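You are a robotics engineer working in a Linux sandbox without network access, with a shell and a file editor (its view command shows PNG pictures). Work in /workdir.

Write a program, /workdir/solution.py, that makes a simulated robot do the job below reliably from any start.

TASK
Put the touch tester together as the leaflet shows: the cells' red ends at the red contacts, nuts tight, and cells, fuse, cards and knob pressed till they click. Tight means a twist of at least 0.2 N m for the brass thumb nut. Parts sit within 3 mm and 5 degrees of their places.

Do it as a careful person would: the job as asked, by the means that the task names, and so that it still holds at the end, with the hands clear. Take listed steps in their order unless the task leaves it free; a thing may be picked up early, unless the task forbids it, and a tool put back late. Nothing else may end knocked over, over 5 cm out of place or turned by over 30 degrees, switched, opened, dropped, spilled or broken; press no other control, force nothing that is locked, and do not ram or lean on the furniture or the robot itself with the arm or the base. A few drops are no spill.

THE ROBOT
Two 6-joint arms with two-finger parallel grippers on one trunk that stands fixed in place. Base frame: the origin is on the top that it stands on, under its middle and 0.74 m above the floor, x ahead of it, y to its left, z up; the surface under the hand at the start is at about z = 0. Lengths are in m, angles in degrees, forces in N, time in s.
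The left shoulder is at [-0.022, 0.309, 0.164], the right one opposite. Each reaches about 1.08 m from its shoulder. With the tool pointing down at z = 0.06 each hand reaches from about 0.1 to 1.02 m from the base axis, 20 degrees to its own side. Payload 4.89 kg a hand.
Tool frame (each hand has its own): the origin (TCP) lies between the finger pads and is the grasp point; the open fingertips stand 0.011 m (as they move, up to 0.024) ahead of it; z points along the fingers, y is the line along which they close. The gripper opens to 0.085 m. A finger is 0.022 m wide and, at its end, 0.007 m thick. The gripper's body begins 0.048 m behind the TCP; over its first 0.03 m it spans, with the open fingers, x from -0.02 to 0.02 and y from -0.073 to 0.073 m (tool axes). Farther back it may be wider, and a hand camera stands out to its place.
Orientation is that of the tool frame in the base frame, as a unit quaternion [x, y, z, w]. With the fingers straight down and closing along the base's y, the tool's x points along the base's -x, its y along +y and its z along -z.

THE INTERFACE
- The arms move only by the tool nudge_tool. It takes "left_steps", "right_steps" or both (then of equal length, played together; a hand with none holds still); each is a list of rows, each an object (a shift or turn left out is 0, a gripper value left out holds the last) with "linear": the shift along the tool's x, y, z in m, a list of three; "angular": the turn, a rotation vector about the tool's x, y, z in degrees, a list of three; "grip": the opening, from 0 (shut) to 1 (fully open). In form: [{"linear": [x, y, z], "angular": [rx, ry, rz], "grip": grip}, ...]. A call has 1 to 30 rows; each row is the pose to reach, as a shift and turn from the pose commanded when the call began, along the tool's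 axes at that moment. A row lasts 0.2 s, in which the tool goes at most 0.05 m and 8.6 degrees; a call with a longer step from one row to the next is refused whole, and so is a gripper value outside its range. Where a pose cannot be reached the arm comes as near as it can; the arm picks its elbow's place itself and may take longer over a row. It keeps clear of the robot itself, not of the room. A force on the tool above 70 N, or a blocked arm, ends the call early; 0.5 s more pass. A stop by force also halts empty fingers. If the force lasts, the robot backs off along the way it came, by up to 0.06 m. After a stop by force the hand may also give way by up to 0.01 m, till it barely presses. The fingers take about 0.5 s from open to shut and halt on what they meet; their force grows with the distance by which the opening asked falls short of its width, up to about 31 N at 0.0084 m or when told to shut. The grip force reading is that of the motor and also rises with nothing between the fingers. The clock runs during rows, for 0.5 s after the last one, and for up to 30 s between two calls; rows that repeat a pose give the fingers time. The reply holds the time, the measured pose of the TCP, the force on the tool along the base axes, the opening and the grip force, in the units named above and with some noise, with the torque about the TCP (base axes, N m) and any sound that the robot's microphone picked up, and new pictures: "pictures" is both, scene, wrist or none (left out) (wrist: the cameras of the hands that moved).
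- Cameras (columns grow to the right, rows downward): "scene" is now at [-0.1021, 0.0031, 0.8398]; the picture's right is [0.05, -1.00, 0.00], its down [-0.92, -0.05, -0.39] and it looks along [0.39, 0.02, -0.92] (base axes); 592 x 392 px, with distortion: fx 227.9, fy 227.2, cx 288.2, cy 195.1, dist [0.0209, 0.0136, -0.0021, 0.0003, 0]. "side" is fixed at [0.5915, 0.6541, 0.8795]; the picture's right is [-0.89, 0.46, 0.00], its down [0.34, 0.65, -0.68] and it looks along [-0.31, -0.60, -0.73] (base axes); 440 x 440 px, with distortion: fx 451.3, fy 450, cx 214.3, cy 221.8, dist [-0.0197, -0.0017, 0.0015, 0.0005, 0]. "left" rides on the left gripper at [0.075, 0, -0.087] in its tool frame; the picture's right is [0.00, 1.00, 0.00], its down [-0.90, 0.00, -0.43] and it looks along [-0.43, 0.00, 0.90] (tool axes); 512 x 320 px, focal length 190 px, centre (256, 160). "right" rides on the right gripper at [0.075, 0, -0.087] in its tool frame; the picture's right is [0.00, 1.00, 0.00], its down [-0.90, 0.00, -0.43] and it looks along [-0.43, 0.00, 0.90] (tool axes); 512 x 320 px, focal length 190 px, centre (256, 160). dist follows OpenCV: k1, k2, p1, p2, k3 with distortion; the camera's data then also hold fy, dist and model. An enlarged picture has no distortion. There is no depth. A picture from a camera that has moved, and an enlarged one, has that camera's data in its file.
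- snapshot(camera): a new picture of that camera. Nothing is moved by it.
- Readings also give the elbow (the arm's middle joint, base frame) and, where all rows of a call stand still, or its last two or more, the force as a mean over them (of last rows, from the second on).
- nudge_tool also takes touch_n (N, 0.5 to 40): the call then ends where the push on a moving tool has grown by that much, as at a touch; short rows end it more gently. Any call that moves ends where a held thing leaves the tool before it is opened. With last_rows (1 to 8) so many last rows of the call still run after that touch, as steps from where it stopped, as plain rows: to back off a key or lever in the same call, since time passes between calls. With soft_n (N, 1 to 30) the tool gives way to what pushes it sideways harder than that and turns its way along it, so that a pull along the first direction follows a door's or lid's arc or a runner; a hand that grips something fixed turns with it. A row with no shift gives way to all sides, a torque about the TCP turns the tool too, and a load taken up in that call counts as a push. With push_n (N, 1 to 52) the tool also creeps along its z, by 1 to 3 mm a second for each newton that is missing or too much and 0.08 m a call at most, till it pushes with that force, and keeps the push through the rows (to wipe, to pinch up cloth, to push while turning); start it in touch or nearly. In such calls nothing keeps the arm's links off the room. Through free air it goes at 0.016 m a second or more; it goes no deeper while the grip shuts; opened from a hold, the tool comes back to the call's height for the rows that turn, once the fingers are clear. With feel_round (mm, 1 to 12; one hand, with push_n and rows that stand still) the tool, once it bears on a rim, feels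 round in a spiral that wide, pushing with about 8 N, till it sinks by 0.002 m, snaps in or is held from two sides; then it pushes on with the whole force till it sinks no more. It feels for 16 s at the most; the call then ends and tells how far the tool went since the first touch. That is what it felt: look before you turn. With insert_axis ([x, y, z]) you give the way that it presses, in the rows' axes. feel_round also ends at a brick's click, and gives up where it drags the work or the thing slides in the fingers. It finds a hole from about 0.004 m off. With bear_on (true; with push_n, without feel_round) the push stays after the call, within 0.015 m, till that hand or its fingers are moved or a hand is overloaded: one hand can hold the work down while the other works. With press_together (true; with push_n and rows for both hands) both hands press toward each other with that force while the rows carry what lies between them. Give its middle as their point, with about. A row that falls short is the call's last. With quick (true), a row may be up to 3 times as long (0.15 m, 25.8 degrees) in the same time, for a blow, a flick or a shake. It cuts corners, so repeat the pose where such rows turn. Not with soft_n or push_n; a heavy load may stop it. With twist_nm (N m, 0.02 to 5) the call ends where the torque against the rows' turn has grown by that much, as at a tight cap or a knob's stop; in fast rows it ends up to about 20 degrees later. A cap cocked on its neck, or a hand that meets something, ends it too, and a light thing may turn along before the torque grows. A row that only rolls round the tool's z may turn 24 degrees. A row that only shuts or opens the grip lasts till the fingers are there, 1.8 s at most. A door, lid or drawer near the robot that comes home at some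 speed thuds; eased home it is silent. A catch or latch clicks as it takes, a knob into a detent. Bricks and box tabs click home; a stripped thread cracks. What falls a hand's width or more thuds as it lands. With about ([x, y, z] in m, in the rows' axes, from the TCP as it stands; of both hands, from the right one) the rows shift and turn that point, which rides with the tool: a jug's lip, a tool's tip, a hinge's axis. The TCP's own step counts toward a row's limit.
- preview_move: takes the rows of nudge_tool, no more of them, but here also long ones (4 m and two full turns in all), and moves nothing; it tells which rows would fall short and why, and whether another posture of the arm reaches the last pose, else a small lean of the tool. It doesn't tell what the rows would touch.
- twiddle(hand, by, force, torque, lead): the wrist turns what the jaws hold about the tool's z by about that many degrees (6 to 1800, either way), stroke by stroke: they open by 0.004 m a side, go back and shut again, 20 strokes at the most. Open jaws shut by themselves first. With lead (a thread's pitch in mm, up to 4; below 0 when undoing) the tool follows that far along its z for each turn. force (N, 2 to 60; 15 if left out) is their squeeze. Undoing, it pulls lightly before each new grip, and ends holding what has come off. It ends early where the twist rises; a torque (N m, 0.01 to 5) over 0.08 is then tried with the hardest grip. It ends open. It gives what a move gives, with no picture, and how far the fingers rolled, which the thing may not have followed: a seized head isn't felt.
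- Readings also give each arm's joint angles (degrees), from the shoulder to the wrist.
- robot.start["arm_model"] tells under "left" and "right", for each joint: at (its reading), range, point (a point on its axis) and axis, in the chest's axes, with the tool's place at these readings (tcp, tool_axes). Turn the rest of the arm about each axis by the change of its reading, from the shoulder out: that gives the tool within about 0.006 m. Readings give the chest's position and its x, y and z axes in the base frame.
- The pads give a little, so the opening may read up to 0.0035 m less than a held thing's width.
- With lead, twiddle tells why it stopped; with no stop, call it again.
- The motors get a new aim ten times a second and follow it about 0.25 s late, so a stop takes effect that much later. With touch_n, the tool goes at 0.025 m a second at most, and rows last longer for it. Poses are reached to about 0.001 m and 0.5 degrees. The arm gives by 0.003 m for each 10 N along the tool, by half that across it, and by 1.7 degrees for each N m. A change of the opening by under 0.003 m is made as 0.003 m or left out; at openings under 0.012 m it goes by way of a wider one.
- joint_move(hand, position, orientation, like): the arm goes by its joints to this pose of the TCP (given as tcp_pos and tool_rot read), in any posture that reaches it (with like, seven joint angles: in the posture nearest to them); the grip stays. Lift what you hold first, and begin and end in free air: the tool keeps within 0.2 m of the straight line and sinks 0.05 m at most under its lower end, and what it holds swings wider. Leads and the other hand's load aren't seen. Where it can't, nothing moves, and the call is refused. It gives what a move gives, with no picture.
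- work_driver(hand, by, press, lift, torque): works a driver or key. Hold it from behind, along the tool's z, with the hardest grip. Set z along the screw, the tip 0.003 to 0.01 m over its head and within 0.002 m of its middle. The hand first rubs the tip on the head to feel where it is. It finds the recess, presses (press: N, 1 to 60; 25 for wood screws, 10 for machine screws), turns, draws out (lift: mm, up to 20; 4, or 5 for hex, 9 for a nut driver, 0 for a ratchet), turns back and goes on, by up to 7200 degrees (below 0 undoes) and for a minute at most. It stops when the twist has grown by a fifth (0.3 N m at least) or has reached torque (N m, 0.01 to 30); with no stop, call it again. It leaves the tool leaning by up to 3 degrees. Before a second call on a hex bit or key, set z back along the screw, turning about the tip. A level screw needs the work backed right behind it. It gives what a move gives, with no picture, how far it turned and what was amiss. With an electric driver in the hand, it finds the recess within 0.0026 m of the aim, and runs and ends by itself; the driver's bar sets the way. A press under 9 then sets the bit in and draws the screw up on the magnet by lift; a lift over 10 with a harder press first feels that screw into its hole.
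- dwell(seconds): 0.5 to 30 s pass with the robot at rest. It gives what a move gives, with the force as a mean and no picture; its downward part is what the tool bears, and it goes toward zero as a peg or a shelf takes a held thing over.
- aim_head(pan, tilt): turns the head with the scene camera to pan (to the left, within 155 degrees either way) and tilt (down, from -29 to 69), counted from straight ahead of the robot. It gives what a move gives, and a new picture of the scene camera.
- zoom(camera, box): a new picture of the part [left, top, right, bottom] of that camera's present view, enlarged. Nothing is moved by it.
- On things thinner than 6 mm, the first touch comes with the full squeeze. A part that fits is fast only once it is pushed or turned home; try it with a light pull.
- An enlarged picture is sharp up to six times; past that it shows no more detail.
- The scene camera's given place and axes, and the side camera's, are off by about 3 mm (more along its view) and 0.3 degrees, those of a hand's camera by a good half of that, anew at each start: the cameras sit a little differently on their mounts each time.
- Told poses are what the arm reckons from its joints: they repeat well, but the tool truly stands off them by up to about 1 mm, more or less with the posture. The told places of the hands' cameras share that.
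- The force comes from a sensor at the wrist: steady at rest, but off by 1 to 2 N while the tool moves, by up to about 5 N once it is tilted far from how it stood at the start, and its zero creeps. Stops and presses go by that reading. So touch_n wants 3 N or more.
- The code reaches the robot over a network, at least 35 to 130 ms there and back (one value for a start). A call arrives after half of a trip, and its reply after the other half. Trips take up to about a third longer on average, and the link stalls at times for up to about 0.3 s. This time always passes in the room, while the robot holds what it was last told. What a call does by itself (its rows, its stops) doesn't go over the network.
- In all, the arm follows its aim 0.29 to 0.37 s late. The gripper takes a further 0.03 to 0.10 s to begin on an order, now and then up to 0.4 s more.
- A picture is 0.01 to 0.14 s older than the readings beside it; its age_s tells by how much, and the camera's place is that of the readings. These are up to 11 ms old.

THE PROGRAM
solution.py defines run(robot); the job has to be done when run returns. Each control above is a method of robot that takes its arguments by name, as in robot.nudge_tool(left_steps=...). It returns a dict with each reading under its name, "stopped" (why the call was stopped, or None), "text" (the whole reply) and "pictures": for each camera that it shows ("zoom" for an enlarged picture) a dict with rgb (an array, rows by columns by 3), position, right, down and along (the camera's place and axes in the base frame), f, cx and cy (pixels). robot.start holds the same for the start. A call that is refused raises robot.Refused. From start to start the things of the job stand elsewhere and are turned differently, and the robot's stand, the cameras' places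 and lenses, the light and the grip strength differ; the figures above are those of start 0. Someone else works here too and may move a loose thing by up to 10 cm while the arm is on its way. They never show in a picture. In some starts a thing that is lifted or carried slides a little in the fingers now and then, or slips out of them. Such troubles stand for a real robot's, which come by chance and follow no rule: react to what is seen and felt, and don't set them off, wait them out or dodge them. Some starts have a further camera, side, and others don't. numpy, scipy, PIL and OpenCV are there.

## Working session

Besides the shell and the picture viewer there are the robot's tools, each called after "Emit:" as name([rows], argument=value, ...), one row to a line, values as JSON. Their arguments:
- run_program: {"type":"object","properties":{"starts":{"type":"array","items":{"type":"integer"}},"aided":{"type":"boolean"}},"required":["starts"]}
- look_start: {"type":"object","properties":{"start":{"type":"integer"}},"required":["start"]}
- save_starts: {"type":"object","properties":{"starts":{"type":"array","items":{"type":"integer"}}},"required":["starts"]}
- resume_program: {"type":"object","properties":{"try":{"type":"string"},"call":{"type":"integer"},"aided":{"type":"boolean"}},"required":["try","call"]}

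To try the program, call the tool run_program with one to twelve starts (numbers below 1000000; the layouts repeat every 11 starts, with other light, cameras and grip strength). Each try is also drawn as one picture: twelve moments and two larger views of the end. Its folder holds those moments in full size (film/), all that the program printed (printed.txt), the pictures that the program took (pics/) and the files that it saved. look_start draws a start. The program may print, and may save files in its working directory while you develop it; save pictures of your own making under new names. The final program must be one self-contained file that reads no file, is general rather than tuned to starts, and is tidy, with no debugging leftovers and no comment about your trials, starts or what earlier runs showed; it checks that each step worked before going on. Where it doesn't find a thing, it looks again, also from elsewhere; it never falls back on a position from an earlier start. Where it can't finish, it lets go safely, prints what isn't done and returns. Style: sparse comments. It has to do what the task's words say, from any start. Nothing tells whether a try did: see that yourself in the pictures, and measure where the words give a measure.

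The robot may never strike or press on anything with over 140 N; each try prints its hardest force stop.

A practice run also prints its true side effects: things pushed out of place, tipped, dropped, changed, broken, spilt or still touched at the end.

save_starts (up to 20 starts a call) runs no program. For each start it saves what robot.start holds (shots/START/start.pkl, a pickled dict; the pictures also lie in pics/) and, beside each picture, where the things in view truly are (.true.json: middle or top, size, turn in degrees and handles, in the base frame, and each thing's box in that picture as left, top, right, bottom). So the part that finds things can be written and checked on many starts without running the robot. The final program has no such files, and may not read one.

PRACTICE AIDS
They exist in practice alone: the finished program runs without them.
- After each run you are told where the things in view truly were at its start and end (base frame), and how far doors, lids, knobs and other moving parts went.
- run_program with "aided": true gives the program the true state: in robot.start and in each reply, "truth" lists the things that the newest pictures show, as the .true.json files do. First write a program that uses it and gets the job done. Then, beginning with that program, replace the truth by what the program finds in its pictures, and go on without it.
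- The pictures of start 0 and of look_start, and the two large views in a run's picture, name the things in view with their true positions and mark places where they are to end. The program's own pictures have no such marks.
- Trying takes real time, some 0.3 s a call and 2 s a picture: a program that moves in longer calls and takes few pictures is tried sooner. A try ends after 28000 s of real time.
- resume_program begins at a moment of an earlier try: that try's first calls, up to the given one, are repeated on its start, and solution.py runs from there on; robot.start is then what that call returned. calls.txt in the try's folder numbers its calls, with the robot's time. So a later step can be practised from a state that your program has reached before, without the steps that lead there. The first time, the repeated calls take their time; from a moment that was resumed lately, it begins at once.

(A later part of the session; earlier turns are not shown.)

```bash
cd /workdir && grep -vE "twiddle|^==|observe|^##" runs/028_start3/log.txt | sed -E 's/ +/ /g; s/\[ /[/g' | cut -c1-130 | grep -vE "inspect .* True" | head -75; echo; sed -n '/## 3 fuse/,/## 4/p' runs/028_start0/log.txt | tail -12 | sed -E 's/ +/ /g' | cut -c1-150
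```

```text
 [115] took left w38.1/38.1 lean 10 c5
 [125] gauge 0.63 slide [0.8 0. -0.1] [-0.2 0.2 -0.3] err [-0.3 0.2 0.6]
 [130] insert False feel False [-0.2 0.6 51.7] F [-1.1 0.9 -1.1] 
 [140] gauge 0.62 slide [0.9 0. -0.2] [-0.2 0.4 -0.3] err [-0.2 -0.2 0.2]
 [145] nudge_tool | the left tool went since the first touch: [-0.0004, 0.0012, -0.0059] / stopped in row 4 (left hand): it sank a
 [145] insert True feel True [-0. 1. 0.2] F [-1.1 1.5 7.7] 
 [169] took right w18/18.0 lean 33 c41
 [174] unit moved [-2. -0.3 0.2] [-0. 0. -0.2]
 [178] gauge 0.63 slide [0.3 0.1 0.6] [0.1 0.1 0.1] err [0.3 2.5 -0.3]
 [182] insert True feel False [0.2 0.8 3.2] F [1.8 -3.6 3.9] 
 [189] unit moved [1. -0.6 0. ] [0. -0. 0.4]
 [193] nudge_tool | heard: snap
 [196] pressed right h -0.8 clicked True
 [223] took left w18/18.0 lean 5 c2
 [227] unit moved [1.4 0.2 -0.2] [-0. 0. 0.3]
 [231] gauge 0.57 slide [-0.5 -0.2 3.3] [-0. -1.6 -0.1] err [-0.4 -1. -2. ]
 [235] insert True feel False [-0.5 -0.2 2.2] F [-0.8 1.3 -1.7] 
 [245] nudge_tool | heard: snap
 [248] pressed left h -0.6 clicked True
 [267] took right w19/18.7 lean 0 c12
 [274] gauge 0.67 slide [0.5 0.1 -0.7] [0.1 -1.5 -0.2] err [0.5 -0. 1.4]
 [286] passed w5.3
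 [293] gauge 0.63 slide [1.1 -0.2 -1. ] [0.1 0.2 -0.1] err [0.4 0.1 -0.6]
 [297] insert True feel False [0.3 -0.2 4. ] F [-0.3 0.8 0.9] 
 [307] nudge_tool | heard: snap
 [310] pressed left h 0.0 clicked True
 [328] took left w11.6/11.7 lean 0 c2
 [340] unit moved [0.6 -0.4 -0.7] [-0.1 0. 0. ]
 [347] gauge 0.88 slide [0.1 -0. -0.3] [0.1 0.2 0. ] err [-0.1 -0.5 -0.5]
 [351] insert True feel False [0.3 0.3 0.3] F [-1.4 1.9 -1.8] 
Trying again: there is no way to the nut.
Trying again: there is no way to the nut.
 [416] took right w25.4/25.5 lean 20 c11
 [419] unit moved [-1.1 0.2 0.3] [0. 0.1 0.1]
 [423] gauge 0.63 slide [1.8 0. -1.6] [0.1 1. -1.2] err [0.1 0. 1. ]
 [427] insert True feel False [-0. -0.1 6.6] F [1.4 -0.3 0.1] 
 [479] took left w25.4/25.5 lean 10 c12
 [486] gauge 0.74 slide [1.1 -0. 1.2] [0.1 1.4 -0.2] err [-0.3 0.3 -0.6]
 [491] insert False feel False [-0. 0.4 30.2] F [-1.3 0. -0.6] 
 [498] gauge 0.76 slide [1.3 -0. 0.9] [0.1 4.4 -0.1] err [0.3 -0.2 -0.7]
 [502] insert True feel True [-0.6 1.3 6.1] F [-0.6 -0.4 0.9] 
 [555] took right w8.1/7.9 lean 1 c11
 [562] gauge 0.72 slide [-0.3 0. 0. ] [-0. -0.4 0. ] err [0.9 -0.1 0.1]
 [566] nudge_tool | heard: snap
 [566] insert True feel False [0.1 0.4 -0.4] F [-2.9 -2.2 9.6] heard: snap
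 [579] pressed right h -0.8 clicked True
 [603] took left w8.1/7.9 lean 1 c5
 [607] unit moved [0.8 0.5 -0.5] [-0. -0. 0.1]
 [611] gauge 0.69 slide [-0.2 0. 1. ] [0.4 -0. -0.1] err [0.9 -0.6 -0.8]
 [615] nudge_tool | heard: snap
 [615] insert True feel False [0.2 0.2 -0.8] F [-2. 3.8 9.2] heard: snap
 [628] pressed left h -0.6 clicked True
 [647] took right w8.1/7.9 lean 1 c3
 [654] gauge 0.77 slide [-0.1 0. 0.9] [-0.4 -0.3 0.1] err [0.9 0.6 -0.1]
 [658] nudge_tool | heard: snap
 [658] insert True feel False [0.3 0.4 0. ] F [-2.7 0.4 10.8] heard: snap
 [671] pressed right h -0.7 clicked True
 [687] took right w8.1/7.9 lean 1 c2
 [694] gauge 0.67 slide [0. 0.1 0.6] [-0.3 -0.7 0.1] err [1. 0.7 0.2]
 [699] insert False feel False [0.5 -0.2 55. ] F [-0.7 0.2 -0.8] 
 [706] gauge 0.66 slide [0.1 0.1 0.5] [-0.3 -0.7 0.1] err [0.9 0.4 0.5]
 [710] nudge_tool | heard: snap
 [710] insert True feel True [-0.3 0.9 0.3] F [-7. -1.5 12.2] heard: snap
 [723] pressed right h -0.4 clicked True
 [741] nudge_tool | left hand out of reach, approached as far as the arm can: row 3 (row 3: the arm would meet the robot's body; s
 [741] took left w21.7/21.6 lean 45 c21
 [744] gauge 0.76 slide [-0.3 -0. 1.4] [0. 0. 0.] err [-0.4 0.3 -0.8]
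 [748] laid down at [123. 82.]
 [763] took left w21.7/21.6 lean 0 c0
 [766] unit moved [1. 0.1 -0.3] [-0.1 0. 0.1]
 [770] gauge 0.83 slide [-0.2 -0. 1.9] [0. -0.1 0. ] err [0.5 -0.8 -1.2]
 [774] insert True feel False [-0. 0.1 -0.5] F [-3.2 1.6 10.7] 
 [784] nudge_tool | heard: snap
 [787] pressed left h -0.4 clicked True

 [330] inspect fuse right True [ 157.8 -265.9 19.9] [-176.6 34.8 0. ] err [-0.2 0.1 -0.1]
Trying again: the fingers met something beside the fuse.
 [346] inspect fuse right True [ 158.2 -266.1 19.9] [-176.6 34.9 0. ] err [ 0.2 -0.1 -0.1]
 [355] took right w19/18.9 lean 52 c60
 [361] gauge 0.49 slide [-0. -0. -0.8] [ 0.1 -2. -0. ] err [ 0.3 -0.2 0.3]
 [373] passed w5.3
 [380] gauge 0.58 slide [ 1. -0.2 -0. ] [ 0. 0.5 -0.1] err [ 0.1 0.1 -0.7]
 [384] nudge_tool | heard: snap
 [384] insert True feel False [-0.1 -0.3 0.4] F [-0.7 2.8 9.8] heard: snap
 [397] pressed left h 0.8 clicked True
== s4 397
## 4 cover
```

```bash
cd /workdir && ls && wc -l src/*.py && cat build.sh
```

```text
build.sh
exp
lg.py
mk.sh
mont.py
pics
runs
shots
solution.py
src
start0
truths.py
v
   315 src/a_geom.py
   142 src/b_parts.py
    79 src/b_partskinds.py
   389 src/c_arms.py
   320 src/d_sight.py
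   129 src/e_job.py
   253 src/f_plan.py
   153 src/g_work.py
   312 src/h_job.py
  2092 total
#!/bin/sh
# build.sh [extra files]  -> solution.py
cat src/[a-z]_*.py "$@" > solution.py && python -c "import ast;ast.parse(open('solution.py').read())" && wc -l solution.py
```

```bash
cd /workdir && cat src/a_geom.py src/b_parts.py src/b_partskinds.py
```

```text
"""Assembles the touch tester with two arms, guided by the hand cameras."""
import collections
import copy
import itertools
import math

import cv2
import numpy as np
from scipy.spatial import ConvexHull
from scipy.spatial.transform import Rotation

MM = 0.001
EX, EY, EZ = np.eye(3)
DOWN = np.diag([-1.0, 1.0, -1.0])


# ---------------------------------------------------------------- poses

def rot(vector):
    """Rotation matrix of a rotation vector in degrees."""
    return cv2.Rodrigues(np.radians(np.asarray(vector, float)))[0]


def rotvec(R):
    return np.degrees(Rotation.from_matrix(R).as_rotvec())


def pose(p=(0, 0, 0), R=None):
    T = np.eye(4)
    T[:3, 3] = p
    if R is not None:
        T[:3, :3] = R
    return T


def at(x=0.0, y=0.0, z=0.0, R=None):
    """A pose given in millimetres."""
    return pose(np.array([x, y, z]) * MM, R)


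def inv(T):
    return np.linalg.inv(T)


def apply(T, points):
    return np.asarray(points) @ T[:3, :3].T + T[:3, 3]


def shifted(T, shift):
    return pose(T[:3, 3] + shift, T[:3, :3])


def unit(v):
    return np.asarray(v, float) / np.linalg.norm(v)


def frame(z, x):
    z = unit(z)
    x = unit(x - z * (np.asarray(x) @ z))
    return np.column_stack([x, np.cross(z, x), z])


def heading(v):
    return math.degrees(math.atan2(v[1], v[0]))


def flat(p, yaw):
    return pose(p, rot(EZ * yaw))


def angle(a, b):
    return math.degrees(math.acos(np.clip(unit(a) @ unit(b), -1, 1)))


def blend(poses):
    poses = np.array(poses)
    return pose(poses[:, :3, 3].mean(0), Rotation.from_matrix(poses[:, :3, :3]).mean().as_matrix())


def gap(A, B):
    """Distance and angle between two poses."""
    cosine = (np.trace(A[:3, :3].T @ B[:3, :3]) - 1) / 2
    return np.linalg.norm(A[:3, 3] - B[:3, 3]), math.degrees(math.acos(np.clip(cosine, -1, 1)))


# ---------------------------------------------------------------- shapes (built in millimetres)

def box(x0, x1, y0, y1, z0, z1):
    return np.array(list(itertools.product((x0, x1), (y0, y1), (z0, z1))), float)


def ring(x, y, r, z, n=24, phase=0.0):
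    a = np.radians(phase) + np.arange(n) * 2 * np.pi / n
    return np.column_stack([x + r * np.cos(a), y + r * np.sin(a), np.full(n, z)])


def lathe(x, y, profile, n=24, phase=0.0):
    return np.vstack([ring(x, y, r, z, n, phase) for r, z in profile])


def rounded(x0, x1, y0, y1, z0, z1, r):
    a = math.sqrt(2) - 1
    offsets = np.array([np.roll([1, a, a], k) for k in range(3)]) * r
    corners = box(x0 + r, x1 - r, y0 + r, y1 - r, z0 + r, z1 - r)
    signs = box(-1, 1, -1, 1, -1, 1)
    return (corners[:, None] + signs[:, None] * offsets).reshape(-1, 3)


def rect(x0, x1, y0, y1, z):
    return np.array([[x0, y0, z], [x1, y0, z], [x1, y1, z], [x0, y1, z]], float)


class Shape:
    """Convex solids and flat marks, as edges to match and as planes that hide."""

    def __init__(self, solids=(), marks=(), smooth=(), hiding=()):
        points, edges, self.planes, self.corners = [], [], [], []
        count = 0
        for kind, group in (("sharp", solids), ("smooth", smooth), ("hiding", hiding)):
            for solid in group:
                solid = np.asarray(solid, float) * MM
                hull = ConvexHull(solid)
                faces = hull.equations
                self.planes.append(np.unique(faces.round(7), axis=0))
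                self.corners.append(solid)
                for i, (simplex, others) in enumerate(zip(hull.simplices, hull.neighbors)):
                    for k, j in enumerate(others):
                        cosine = faces[i, :3] @ faces[j, :3]
                        if kind != "hiding" and i < j and cosine < 0.9999:
                            ends = np.delete(simplex, k) + count
                            edges.append((*ends, *faces[i, :3], *faces[j, :3], kind == "sharp" and cosine < 0.8))
                points.append(solid)
                count += len(solid)
        for mark in marks:
            mark = np.asarray(mark, float) * MM
            normal = unit(np.cross(mark, np.roll(mark, -1, axis=0)).sum(0))
            for k in range(len(mark)):
                edges.append((count + k, count + (k + 1) % len(mark), *normal, *normal, True))
            points.append(mark)
            count += len(mark)
        edges = np.array(edges, float).reshape(-1, 9)
        self.points = np.vstack(points)
        self.ends = edges[:, :2].astype(int)
        self.normals = edges[:, 2:8].reshape(-1, 2, 3)
        self.sharp = edges[:, 8] > 0
        self.middle = (self.points.min(0) + self.points.max(0)) / 2

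    def hides(self, eye, points, grow=0.0):
        """Which points are hidden from the eye; both in the shape's own frame."""
        hidden = np.zeros(len(points), bool)
        rays = points - eye
        length = np.linalg.norm(rays, axis=1)
        rays = rays / length[:, None]
        for planes, corners in zip(self.planes, self.corners):
            centre = corners.mean(0) - eye
            reach = np.linalg.norm(corners - corners.mean(0), axis=1).max() + 2 * abs(grow)
            near = np.flatnonzero(centre @ centre - (rays @ centre) ** 2 < reach ** 2)
            if not len(near):
                continue
            rate = rays[near] @ planes[:, :3].T
            rate[np.abs(rate) < 1e-9] = 1e-9
            t = (grow - planes[:, :3] @ eye - planes[:, 3]) / rate
            enter = np.where(rate < 0, t, 0).max(1)
            leave = np.minimum(np.where(rate > 0, t, 9).min(1), length[near])
            hidden[near] |= leave > enter
        return hidden

    def distance(self, points):
        """Lower bound of the distance of points (own frame) from the solids."""
        return np.min([(points @ p[:, :3].T + p[:, 3]).max(1) for p in self.planes], axis=0)


# ---------------------------------------------------------------- pictures and edge matching

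def sight_gaps(eye, points, capsules):
    """How near the lines from the eye to the points come to capsules (rows: two ends and a radius)."""
    ray, run, off = (points - eye)[:, None], capsules[:, 3:6] - capsules[:, :3], eye - capsules[:, :3]
    rr, cc, rc = (ray * ray).sum(-1), (run * run).sum(-1) + 1e-9, (ray * run).sum(-1)
    ro, co = (ray * off).sum(-1), (run * off).sum(-1)
    s = np.clip((rc * co - ro * cc) / np.maximum(rr * cc - rc * rc, 1e-15), 0, 1)
    t = np.clip((rc * s + co) / cc, 0, 1)
    s = np.clip((rc * t - ro) / rr, 0, 1)
    return (np.linalg.norm(off + ray * s[..., None] - run * t[..., None], axis=-1) - capsules[:, 6]).min(1, initial=1.0)


class View:
    """A picture with its camera pose; `screens` (shape, pose) and `bars` (capsules) block the sight."""

    def __init__(self, picture, correction=None):
        self.rgb = np.asarray(picture["rgb"])
        self.size = np.array(self.rgb.shape[1::-1])
        self.f = float(picture["f"])
        self.centre = np.array([picture["cx"], picture["cy"]], float)
        axes = np.column_stack([picture[k] for k in ("right", "down", "along")])
        u, _, vt = np.linalg.svd(axes)
        self.told = pose(picture["position"], u @ vt)
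        self.T = self.told if correction is None else self.told @ correction
        self.screens = []
        self.bars = np.zeros((0, 7))
        self.labels = None
        self.tone = cv2.GaussianBlur(np.sqrt(self.rgb.astype(np.float32) + 12), (0, 0), 0.7)

    @property
    def eye(self):
        return self.T[:3, 3]

    def project(self, points):
        local = (np.asarray(points) - self.eye) @ self.T[:3, :3]
        return local[..., :2] / np.maximum(local[..., 2:], 1e-4) * self.f + self.centre

    def rays(self, pixels):
        xy = (np.asarray(pixels, float) - self.centre) / self.f
        return np.concatenate([xy, np.ones_like(xy[..., :1])], -1) @ self.T[:3, :3].T

    def on_level(self, pixels, z):
        rays = self.rays(pixels)
        return self.eye + rays * ((z - self.eye[2]) / np.minimum(rays[..., 2:], -1e-3))

    def inside(self, pixels, margin=0.0):
        return np.all((pixels >= margin) & (pixels <= self.size - margin), axis=-1)

    def blocked(self, points, grow=0.6 * MM):
        hidden = sight_gaps(self.eye, points, self.bars) < 0
        for shape, T in self.screens:
            back = inv(T)
            hidden |= shape.hides(apply(back, self.eye), apply(back, points), grow)
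        return hidden

    def sample(self, image, pixels):
        grid = (np.asarray(pixels) - 0.5).astype(np.float32)
        grid = grid[:, None] if grid.ndim == 2 else grid
        values = cv2.remap(image, grid[..., 0], grid[..., 1], cv2.INTER_LINEAR, borderMode=cv2.BORDER_REPLICATE)
        return values[:, 0] if np.ndim(pixels) == 2 else values


def edge_samples(view, shape, T, spacing=4.0):
    """Visible points on the shape's edges: edge numbers, fractions along them, own-frame points, picture normals."""
    eye = apply(inv(T), view.eye)
    a, b = shape.points[shape.ends[:, 0]], shape.points[shape.ends[:, 1]]
    facing = np.einsum("ijk,ik->ij", shape.normals, eye - a) > 0
    shown = (facing[:, 0] != facing[:, 1]) | (facing[:, 0] & shape.sharp)
    ahead = np.minimum(*[(apply(T, e) - view.eye) @ view.T[:3, 2] for e in (a, b)]) > 0.01
    run = view.project(apply(T, b)) - view.project(apply(T, a))
    length = np.linalg.norm(run, axis=1)
    edges = np.flatnonzero(shown & ahead & (length > 0.3))
    counts = np.floor(np.minimum(length[edges], 2000) / spacing + (edges * 0.618) % 1).astype(int)
    index = np.repeat(edges, counts)
    fraction = (np.arange(len(index)) - np.repeat(np.cumsum(counts) - counts, counts) + 0.5) / np.repeat(counts, counts)
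    points = a[index] + (b - a)[index] * fraction[:, None]
    keep = np.flatnonzero(view.inside(view.project(apply(T, points)), 3))
    keep = keep[~shape.hides(eye, points[keep], -0.05 * MM)]
    keep = keep[~view.blocked(apply(T, points[keep]))]
    along = run[index[keep]] / length[index[keep], None]
    return index[keep], fraction[keep], points[keep], np.column_stack([along[:, 1], -along[:, 0]])


def edge_offsets(view, pixels, normals, width):
    """Offset along each normal to the likeliest edge within about `width` pixels, and its weight."""
    reach = int(math.ceil(2.2 * width)) + 2
    steps = np.arange(-reach, reach + 1, dtype=float)
    line = pixels[:, None] + normals[:, None] * steps[None, :, None]
    along = np.column_stack([-normals[:, 1], normals[:, 0]])[:, None]
    profile = sum(view.sample(view.tone, line + along * k) for k in (-1.5, 0, 1.5)) / 3
    slope = np.linalg.norm(profile[:, 2:] - profile[:, :-2], axis=2)
    left, mid, right = slope[:, :-2], slope[:, 1:-1], slope[:, 2:]
    offsets = steps[2:-2] + 0.5 * (right - left) / np.maximum(2 * mid - left - right, 1e-6)
    offsets = np.clip(offsets, steps[2:-2] - 0.5, steps[2:-2] + 0.5)
    strength = mid ** 2 / (mid ** 2 + 0.7 ** 2) * ((mid >= left) & (mid > right))
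    best = np.argmax(strength * np.exp(-0.5 * (offsets / (1.5 * width)) ** 2), axis=1)
    rows = np.arange(len(best))
    return offsets[rows, best], strength[rows, best]


FREE = (15, 15, 15, 15, 15, 15)
UPRIGHT = (15, 15, 0.5, 0.15, 0.15, 15)


def fit(views, shape, T, slack=UPRIGHT, width=6.0, axes=None):
    """Refines a pose on the pictures' edges. `slack` is how far (mm, degrees) it may plausibly move
    along and about `axes` (default: the base axes). Returns the pose and the share of edges that match."""
    axes = np.eye(3) if axes is None else axes
    shapes = shape if isinstance(shape, list) else [shape] * len(views)
    slack = np.maximum(np.array(slack, float), 1e-3)
    moved = np.zeros(6)
    widths = [max(width * 0.7 ** k, 1.0) for k in range(int(math.log(max(width, 1)) / 0.357) + 4)]
    score = 0.0
    for w in widths:
        pivot = apply(T, shapes[0].middle)
        rows, offsets, strengths = [], [], []
        for view, shape in zip(views, shapes):
            _, _, points, normals = edge_samples(view, shape, T, 3.0 + 0.5 * w)
            if len(points) < 5:
                continue
            world = apply(T, points)
            pixels = view.project(world)
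            offset, strength = edge_offsets(view, pixels, normals, w)
            motions = [np.broadcast_to(e * MM, world.shape) for e in axes.T]
            motions += [np.cross(e, world - pivot) * math.radians(1) for e in axes.T]
            rows.append(np.column_stack([((view.project(world + 0.01 * m) - pixels) * normals).sum(1) * 100
                                         for m in motions]))
            offsets.append(offset)
            strengths.append(strength)
        if not rows:
            return T, 0.0
        J, offset, strength = np.vstack(rows), np.concatenate(offsets), np.concatenate(strengths)
        step = np.zeros(6)
        for scale in (2.0, 1.2, 0.8, 0.6):
            weight = strength / (1 + ((offset - J @ step) / (scale * w)) ** 2) ** 2 / (4.0 * w ** 2)
            step = np.linalg.solve(J.T @ (J * weight[:, None]) + np.diag(slack ** -2.0),
                                   J.T @ (weight * offset) - moved * slack ** -2.0)
        moved += step
        turn = rot(axes @ step[3:])
        T = pose(pivot + turn @ (T[:3, 3] - pivot) + axes @ step[:3] * MM, turn @ T[:3, :3])
        score = float(np.mean(strength * (np.abs(offset - J @ step) < 1.2)))
    return T, score


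# ---------------------------------------------------------------- the parts (millimetres)

STUDS = ((-88, -20), (88, -20))
SLOTS = (-50, -22, 6, 34)
SHAFT = (60, 30)
CELL_BAYS = ((-52, -52), (52, -52))
BOARD_SEAT = at(0, 30, 16)
COVER_SEAT = at(0, 0, 36)
DECK = 39.0


def wedge(profile, span):
    """A prism along y from an outline in x and z."""
    return np.array([(x, y, z) for x, z in profile for y in span], float)


def funnel(x, y, half, slot, mouth, z0, z1, z2):
    """A socket: four walls round a slot with a chamfered mouth."""
    walls = []
    for k in (-1, 1):
        for axis in (0, 1):
            outline = [(slot[axis], z0), (half[axis], z0), (half[axis], z2), (mouth[axis], z2), (slot[axis], z1)]
            span = mouth[1] if axis == 0 else half[0]
            wall = wedge(outline, (-span, span)) * (k, 1, 1)
            walls.append(wall[:, [axis, 1 - axis, 2]] + (x, y, 0))
    return walls


def chassis_walls():
    return [box(-105, 105, -90, -87, 0, 36), box(-105, 105, 87, 90, 0, 36),
            box(-105, -102, -90, 90, 0, 36), box(102, 105, -90, 90, 0, 36)]


def studs():
    return [lathe(x, y, [(3.05, 36.3), (3.05, 49.3), (1.85, 51.3)], 16) for x, y in STUDS]


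def chassis_shape():
    solids = chassis_walls() + funnel(0, -52, (5, 12), (1.1, 8), (2.25, 9.15), 8, 16.5, 17.9)
    smooth = studs()
    for k in (-1, 1):
        solids.append(lathe(88 * k, -20, [(4.85, 8), (4.85, 36.3)], 6))
        solids += [lathe(68 * k, y, [(3.95, 8), (3.95, 16)], 6) for y in (12, 48)]
        smooth.append(lathe(68 * k, 48, [(1.2, 16), (1.2, 21), (0.7, 23)], 8))
    for x, y in CELL_BAYS:
        solids.append(box(x - 32.8, x + 32.8, y - 6.8, y + 6.8, 8, 12))
        contact = wedge([(32.8, 8), (36.2, 8), (36.2, 27), (34.5, 27), (32.8, 24)], (-8, 8))
        clip = wedge([(9.5, 8), (12.55, 8), (12.55, 23.75), (10.65, 23.75), (9.5, 22.5)], (20, 30))[:, [1, 0, 2]]
        solids += [contact * (k, 1, 1) + (x, y, 0) for k in (-1, 1)]
        solids += [clip * (k, j, 1) + (x, y, 0) for k in (-1, 1) for j in (-1, 1)]
    return Shape(solids, smooth=smooth, hiding=[box(-105, 105, -90, 90, 0, 8)])


def board_shape():
    solids = [box(-75, 75, -25, 25, 0, 1.7)]
    marks = [ring(68 * k, 18, 2.27, 1.7) for k in (-1, 1)]
    marks += [rect(-58, 50, y - 0.4, y + 0.4, 1.7) for y in (-22.27, -20.54, 20.54, 22.27)]
    for x in SLOTS:
        solids += funnel(x, 0, (4.55, 19.05), (1.1, 15.4), (2.34, 16.55), 1.7, 10.5, 11.7)
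    smooth = [rounded(53, 67, -7, 7, 0.7, 13.6, 0.8), lathe(60, 0, [(2.95, 13.6), (2.95, 34.2), (1.9, 35.8)], 16)]
    return Shape(solids, marks, smooth)


def cover_pieces():
    marks = [ring(x, y, 3.37, 3.1) for x, y in STUDS] + [ring(*SHAFT, 4.5, 3.1), rect(-62, 46, 49.1, 77, 3.1)]
    for x in SLOTS:
        marks += [rect(x - 1.8, x + 1.8, 13.9, 46.1, 3.1), rect(x - 9.2, x + 9.2, 51.9, 74.2, 3.1)]
    handle = [rounded(-31.8, 31.8, -35.8, -24.2, 17, 28, 3)]
    handle += [rounded(x - 4, x + 4, -36, -24, 0, 18, 1.5) for x in (-28, 28)]
    return [box(-105, 105, -90, 90, 0, 3.1)], marks, handle


def cell_piece(start, end):
    return lathe(0, 0, [(9.03, start), (9.03, end)], 32)[:, [2, 0, 1]]


def fuse_blades():
    blade = np.vstack([rect(-t, t, -w, w, z) for t, w, z in ((0.4, 2.8, 7.7), (0.4, 2.8, 1.1), (0.12, 2.35, 0))])
    return [blade + (0, y, 0) for y in (-4.73, 4.73)]


def card_shape(foot):
    return Shape([box(-0.85, 0.85, -15, 15, foot, 26.5)], [rect(-1.82, 1.82, -11, 11, 42.05)], [CARD_HEAD])


def knurl(r, z):
    return ring(0, 0, 1, z, 48) * np.array([(r, r, 1), (r - 0.63, r - 0.63, 1)] * 24)


FUSE_BODY = rounded(-2.3, 2.3, -9.5, 9.5, 7.65, 19.85, 1)
CARD_HEAD = rounded(-4.05, 4.05, -15, 15, 26, 42, 1.9)
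NUT_DISC = lathe(0, 0, [(12.4, 5), (12.4, 13.2), (11.7, 14)], 24, 7.5)
KNOB_BODY = lathe(0, 0, [(10.87, 0), (10.87, 14.5), (9.4, 16)], 32)
CHASSIS = chassis_shape()
BOARD = board_shape()
COVER = Shape(*cover_pieces())
CELL = Shape([cell_piece(-32.5, 20.9), cell_piece(20.9, 31.7)])
FUSE = Shape(fuse_blades(), smooth=[FUSE_BODY])
CARD = card_shape(0)
NUT = Shape(marks=[ring(0, 0, 3.3, 14, 32), knurl(12.33, 14), knurl(13.06, 13.2), knurl(13.06, 5)],
            hiding=[NUT_DISC, lathe(0, 0, [(7, 0), (7, 7)])])
KNOB = Shape(smooth=[KNOB_BODY], marks=[ring(0, 0, 7.2, 16.05, 32)])
SHAFT_END = Shape(smooth=[lathe(0, 0, [(2.95, -3), (2.95, 9.2), (1.9, 10.8)], 16)], marks=[ring(0, 0, 1.9, 10.8, 16)])
LEAFLET = Shape(hiding=[wedge([(-96.5, 0), (96.5, 0), (0, 265)], (-210, 210))[:, [1, 0, 2]]])
LEAFLET_SCREEN = Shape(hiding=[wedge([(-101, 0), (101, 0), (-10, 275), (10, 275)], (-218, 218))[:, [1, 0, 2]]])
CARTONS = Shape(hiding=[box(-6, 400, -1000, 1000, 0, 110)])


# ---------------------------------------------------------------- the gripper

def tip(width):
    """How far the fingertips stand ahead of the TCP at an opening, in millimetres."""
    return math.sqrt(57.4 ** 2 - (width / 2 - 5.5) ** 2) - 32.7


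def finger_shape(width):
    outline = [(11, 37.4), (11, 4.5), (9.68, 1.32), (6.5, 0)]
    pieces = [[(k * x, y, -z) for k in (-1, 1) for y in span for x, z in outline] for span in ((0, 1.56), (1.56, 6.6))]
    pieces.append([(x, y, -z) for x in (-7, 7) for y, z in ((6.6, 6.4), (11.55, 6.4), (13.55, 11.4), (13.55, 30), (6.6, 30))])
    return Shape([(np.array(p) + (0, width / 2, tip(width))) * (1, k, 1) for p in pieces for k in (-1, 1)])


def gripper_shape(width):
    y, z = width / 2, tip(width)
    pieces = [box(-11, 11, y - 0.3, y + 6.8, z - 38, z), box(-7.5, 7.5, y, y + 14, z - 38, z - 6),
              np.vstack([box(-20, 20, y - 1, y + 16, z - 50, z - 35), box(-20, 20, 3, 24, -70, -60)]),
              np.vstack([box(-14, 14, y + 8, y + 33, z - 52, z - 35), box(-14, 14, 45, 73, -78, -55)])]
    return Shape(hiding=[p * (1, k, 1) for p in pieces for k in (-1, 1)] + [box(-38, 38, -42, 42, -140, -62)])


def gripper_balls(width):
    """Spheres (centres in the tool frame, radii) that stand for the hand; the first 14 are the fingers' ends."""
    y, z = width / 2, tip(width)
    pads = [(x, y + 3.3, z - 3.5, 3.6) for x in (-8, 0, 8)] + [(x, y + 3.3, z - 14, 3.6) for x in (-7.5, 7.5)]
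    links = [(0, y + 7.5, z - 13, 7), (0, y + 7.5, z - 26, 8), (7, y + 8, z - 45, 13), (-7, y + 8, z - 45, 13),
             (0, y + 22, z - 47, 14), (0, (y + 80) / 2, (z - 107) / 2, 15), (0, 57, -62, 17)]
    balls = [(a, k * b, c, r) for group in (pads, links) for a, b, c, r in group for k in (-1, 1)]
    balls += [(0, 0, -68, 24), (0, 0, -95, 42), (0, 0, -130, 42), (80, 0, -98, 27), (55, 0, -125, 20)]
    balls = np.array(balls) * MM
    return balls[:, :3], balls[:, 3]


# ---------------------------------------------------------------- how the parts look

GREY, MAT, RED, ORANGE, YELLOW, GREEN, BLUE, PURPLE, WHITE = (1 << k for k in range(9))
ANY = 511
CARD_COLOURS = {"red": RED, "blue": BLUE, "yellow": YELLOW, "white": WHITE}


def grid(xs, ys, zs):
    return np.array(list(itertools.product(xs, ys, zs)), float)


class Kind:
    """A part's shape and looks. `patches` are (colours, possible middles, least and greatest area) of what gives it
    away, `probes` are (colours, points) that must show so, and `rests` are the ways it can lie. `core` is a piece
    of one colour, and `standing` what shows of it when it stands in a slot."""

    def __init__(self, name, shape, patches, probes, rests=(np.eye(4),), yaws=range(0, 360, 10), lifts=(0, 7, 14),
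                 slack=(15, 15, 8, 8, 8, 15), tries=1, core=None, standing=None, phases=(0,)):
        self.name, self.shape, self.rests, self.yaws, self.slack, self.tries = name, shape, rests, yaws, slack, tries
        self.patches = [(colours, np.array(middles) * MM, area) for colours, middles, area in patches]
        self.lifts = np.array(lifts) * MM
        self.core = core and (core[0], Shape(smooth=[core[1]]))
        self.standing, self.phases = standing or shape, phases
        self.probes = np.vstack([points for _, points in probes]) * MM
        self.colours = np.concatenate([[colours] * len(points) for colours, points in probes])
        self.weights = np.concatenate([[1 / len(probes) / len(points)] * len(points) for _, points in probes])
        self.reach = np.linalg.norm(shape.points - shape.middle, axis=1).max()
        corners = shape.points[ConvexHull(shape.points).vertices]
        corners = np.unique(corners[np.argmax(corners @ grid(*[(-1, 0.01, 1)] * 3).T, axis=0)], axis=0)
        sides = [np.linspace(a, b, 6)[1:-1] for a, b in shape.points[shape.ends]
                 if np.linalg.norm(a - b) > 0.12 and a[2] == 0]
        self.hull = np.vstack([corners, *sides])


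def outline(x, y, z):
    sides = np.linspace(-0.85, 0.85, 5)
    return np.vstack([grid(sides * x, (-y, y), [z]), grid((-x, x), sides * y, [z])])


def leaning(height, half, degrees):
    return [at(z=height + half * abs(math.sin(math.radians(a))), R=rot(EY * a)) for a in degrees]


SIDEWAYS, EDGEWAYS, HEADLONG = rot(EY * 90), rot(EX * 90), rot(EX * 180)
KINDS = {kind.name: kind for kind in [
    Kind("cover", COVER, [(RED, [(SLOTS[0], 63, 3)], (150, 900)), (BLUE, [(SLOTS[1], 63, 3)], (150, 900))],
         [(colour, grid((x - 5, x + 5), (57, 69), [3])) for x, colour in zip(SLOTS, CARD_COLOURS.values())]
         + [(WHITE, outline(99, 84, 3)), (ANY - WHITE, outline(111, 96, 3))],
         yaws=range(0, 360, 4), lifts=(0, 18, 36), slack=(15, 15, 8, 4, 4, 15)),
    Kind("chassis", CHASSIS, [(RED, [(34.5 + x, y, 23) for x, y in CELL_BAYS], (18, 900))],
         [(RED, grid([34.5 + x for x, _ in CELL_BAYS], (-56, -48), [25])), (ANY - MAT, outline(99, 84, 30)),
          (ANY - MAT, outline(99, 84, 2)), (MAT, outline(122, 107, 20))],
         yaws=range(0, 360, 4), lifts=[0], slack=(15, 15, 1, 0.2, 0.2, 15), tries=2),
    Kind("board", BOARD, [(BLUE, [(60, 0, 9)], (70, 700))],
         [(BLUE, grid((55, 65), (-5, 5), [9])), (GREEN, grid((-70, -64), (-10, 0, 10), [1.7])),
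          (GREEN | YELLOW, grid((-60, -36, -8, 20, 48, 70), (-20, 20), [1.7])), (GREY, grid(SLOTS, (-12, 0, 12), [9]))],
         leaning(0, 75, (0, -8, 8)), range(0, 360, 4)),
    *[Kind(name + " card", CARD, [(colour, [(0, 0, 35), (0, 0, 41)], (90, 1100))],
           [(colour, grid((-2.9, 2.9), (-13, -6, 6, 13), (39, 41))), (colour, grid([0], (-12, 0, 12), (29, 35))),
            (ANY - colour, grid([0], (-24, 24), [38]))],
           [at(z=5), at(z=4.05, R=SIDEWAYS), at(z=42, R=HEADLONG), at(z=15, R=EDGEWAYS)], tries=2,
           core=(colour, CARD_HEAD), standing=card_shape(14))
      for name, colour in CARD_COLOURS.items()],
    Kind("cell", CELL, [(PURPLE, [(-6, 0, 0)], (350, 1700))],
         [(PURPLE, grid((-28, -15, 0, 15), (-4, 4), (-4, 4))), (RED, grid([26], (-4, 4), (-4, 4)))],
         leaning(9, 32, (0, -10, 10)), core=(PURPLE | RED, cell_piece(-32.5, 31.7))),
    Kind("nut", NUT, [(YELLOW, [(0, 0, 13)], (250, 1100))],
         [(YELLOW, ring(0, 0, 9, 14, 8)), (ANY - YELLOW, ring(0, 0, 21, 8, 8))], yaws=[0],
         slack=(15, 15, 6, 5, 5, 5), core=(YELLOW, lathe(0, 0, [(12.5, 13), (12.5, 14)])), phases=(0, 5, -5)),
    Kind("knob", KNOB, [(WHITE, [(0, 0, 16)], (60, 330)), (ANY - MAT, [(0, 0, 8)], (330, 1000))],
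         [(WHITE, ring(0, 0, 3.5, 16, 6)), (GREY, ring(0, 0, 9.3, 15, 8)), (GREY, ring(0, 0, 9.3, 14, 8, 22)),
          (MAT, ring(0, 0, 21, 8, 8))], yaws=[0], slack=(15, 15, 6, 5, 5, 0), core=(ANY - MAT, KNOB_BODY)),
    Kind("fuse", FUSE, [(ORANGE, [(0, 0, 13.7)], (45, 420))],
         [(ORANGE, grid([0], (-7.5, -3, 3, 7.5), (10, 17.5))), (GREY | WHITE, grid([0], (-4.7, 4.7), [4])),
          (ANY - ORANGE, grid((-16, 16), (-16, 16), (-2, 30)))],
         [at(z=2.3, R=SIDEWAYS), at(z=19.85, R=HEADLONG), at(z=9.5, R=EDGEWAYS), at(z=10, R=rot(EY * 115)),
          at(z=0, R=rot(EY * 65))], slack=(15, 15, 8, 15, 15, 15), tries=2, core=(ORANGE, FUSE_BODY))]}
```

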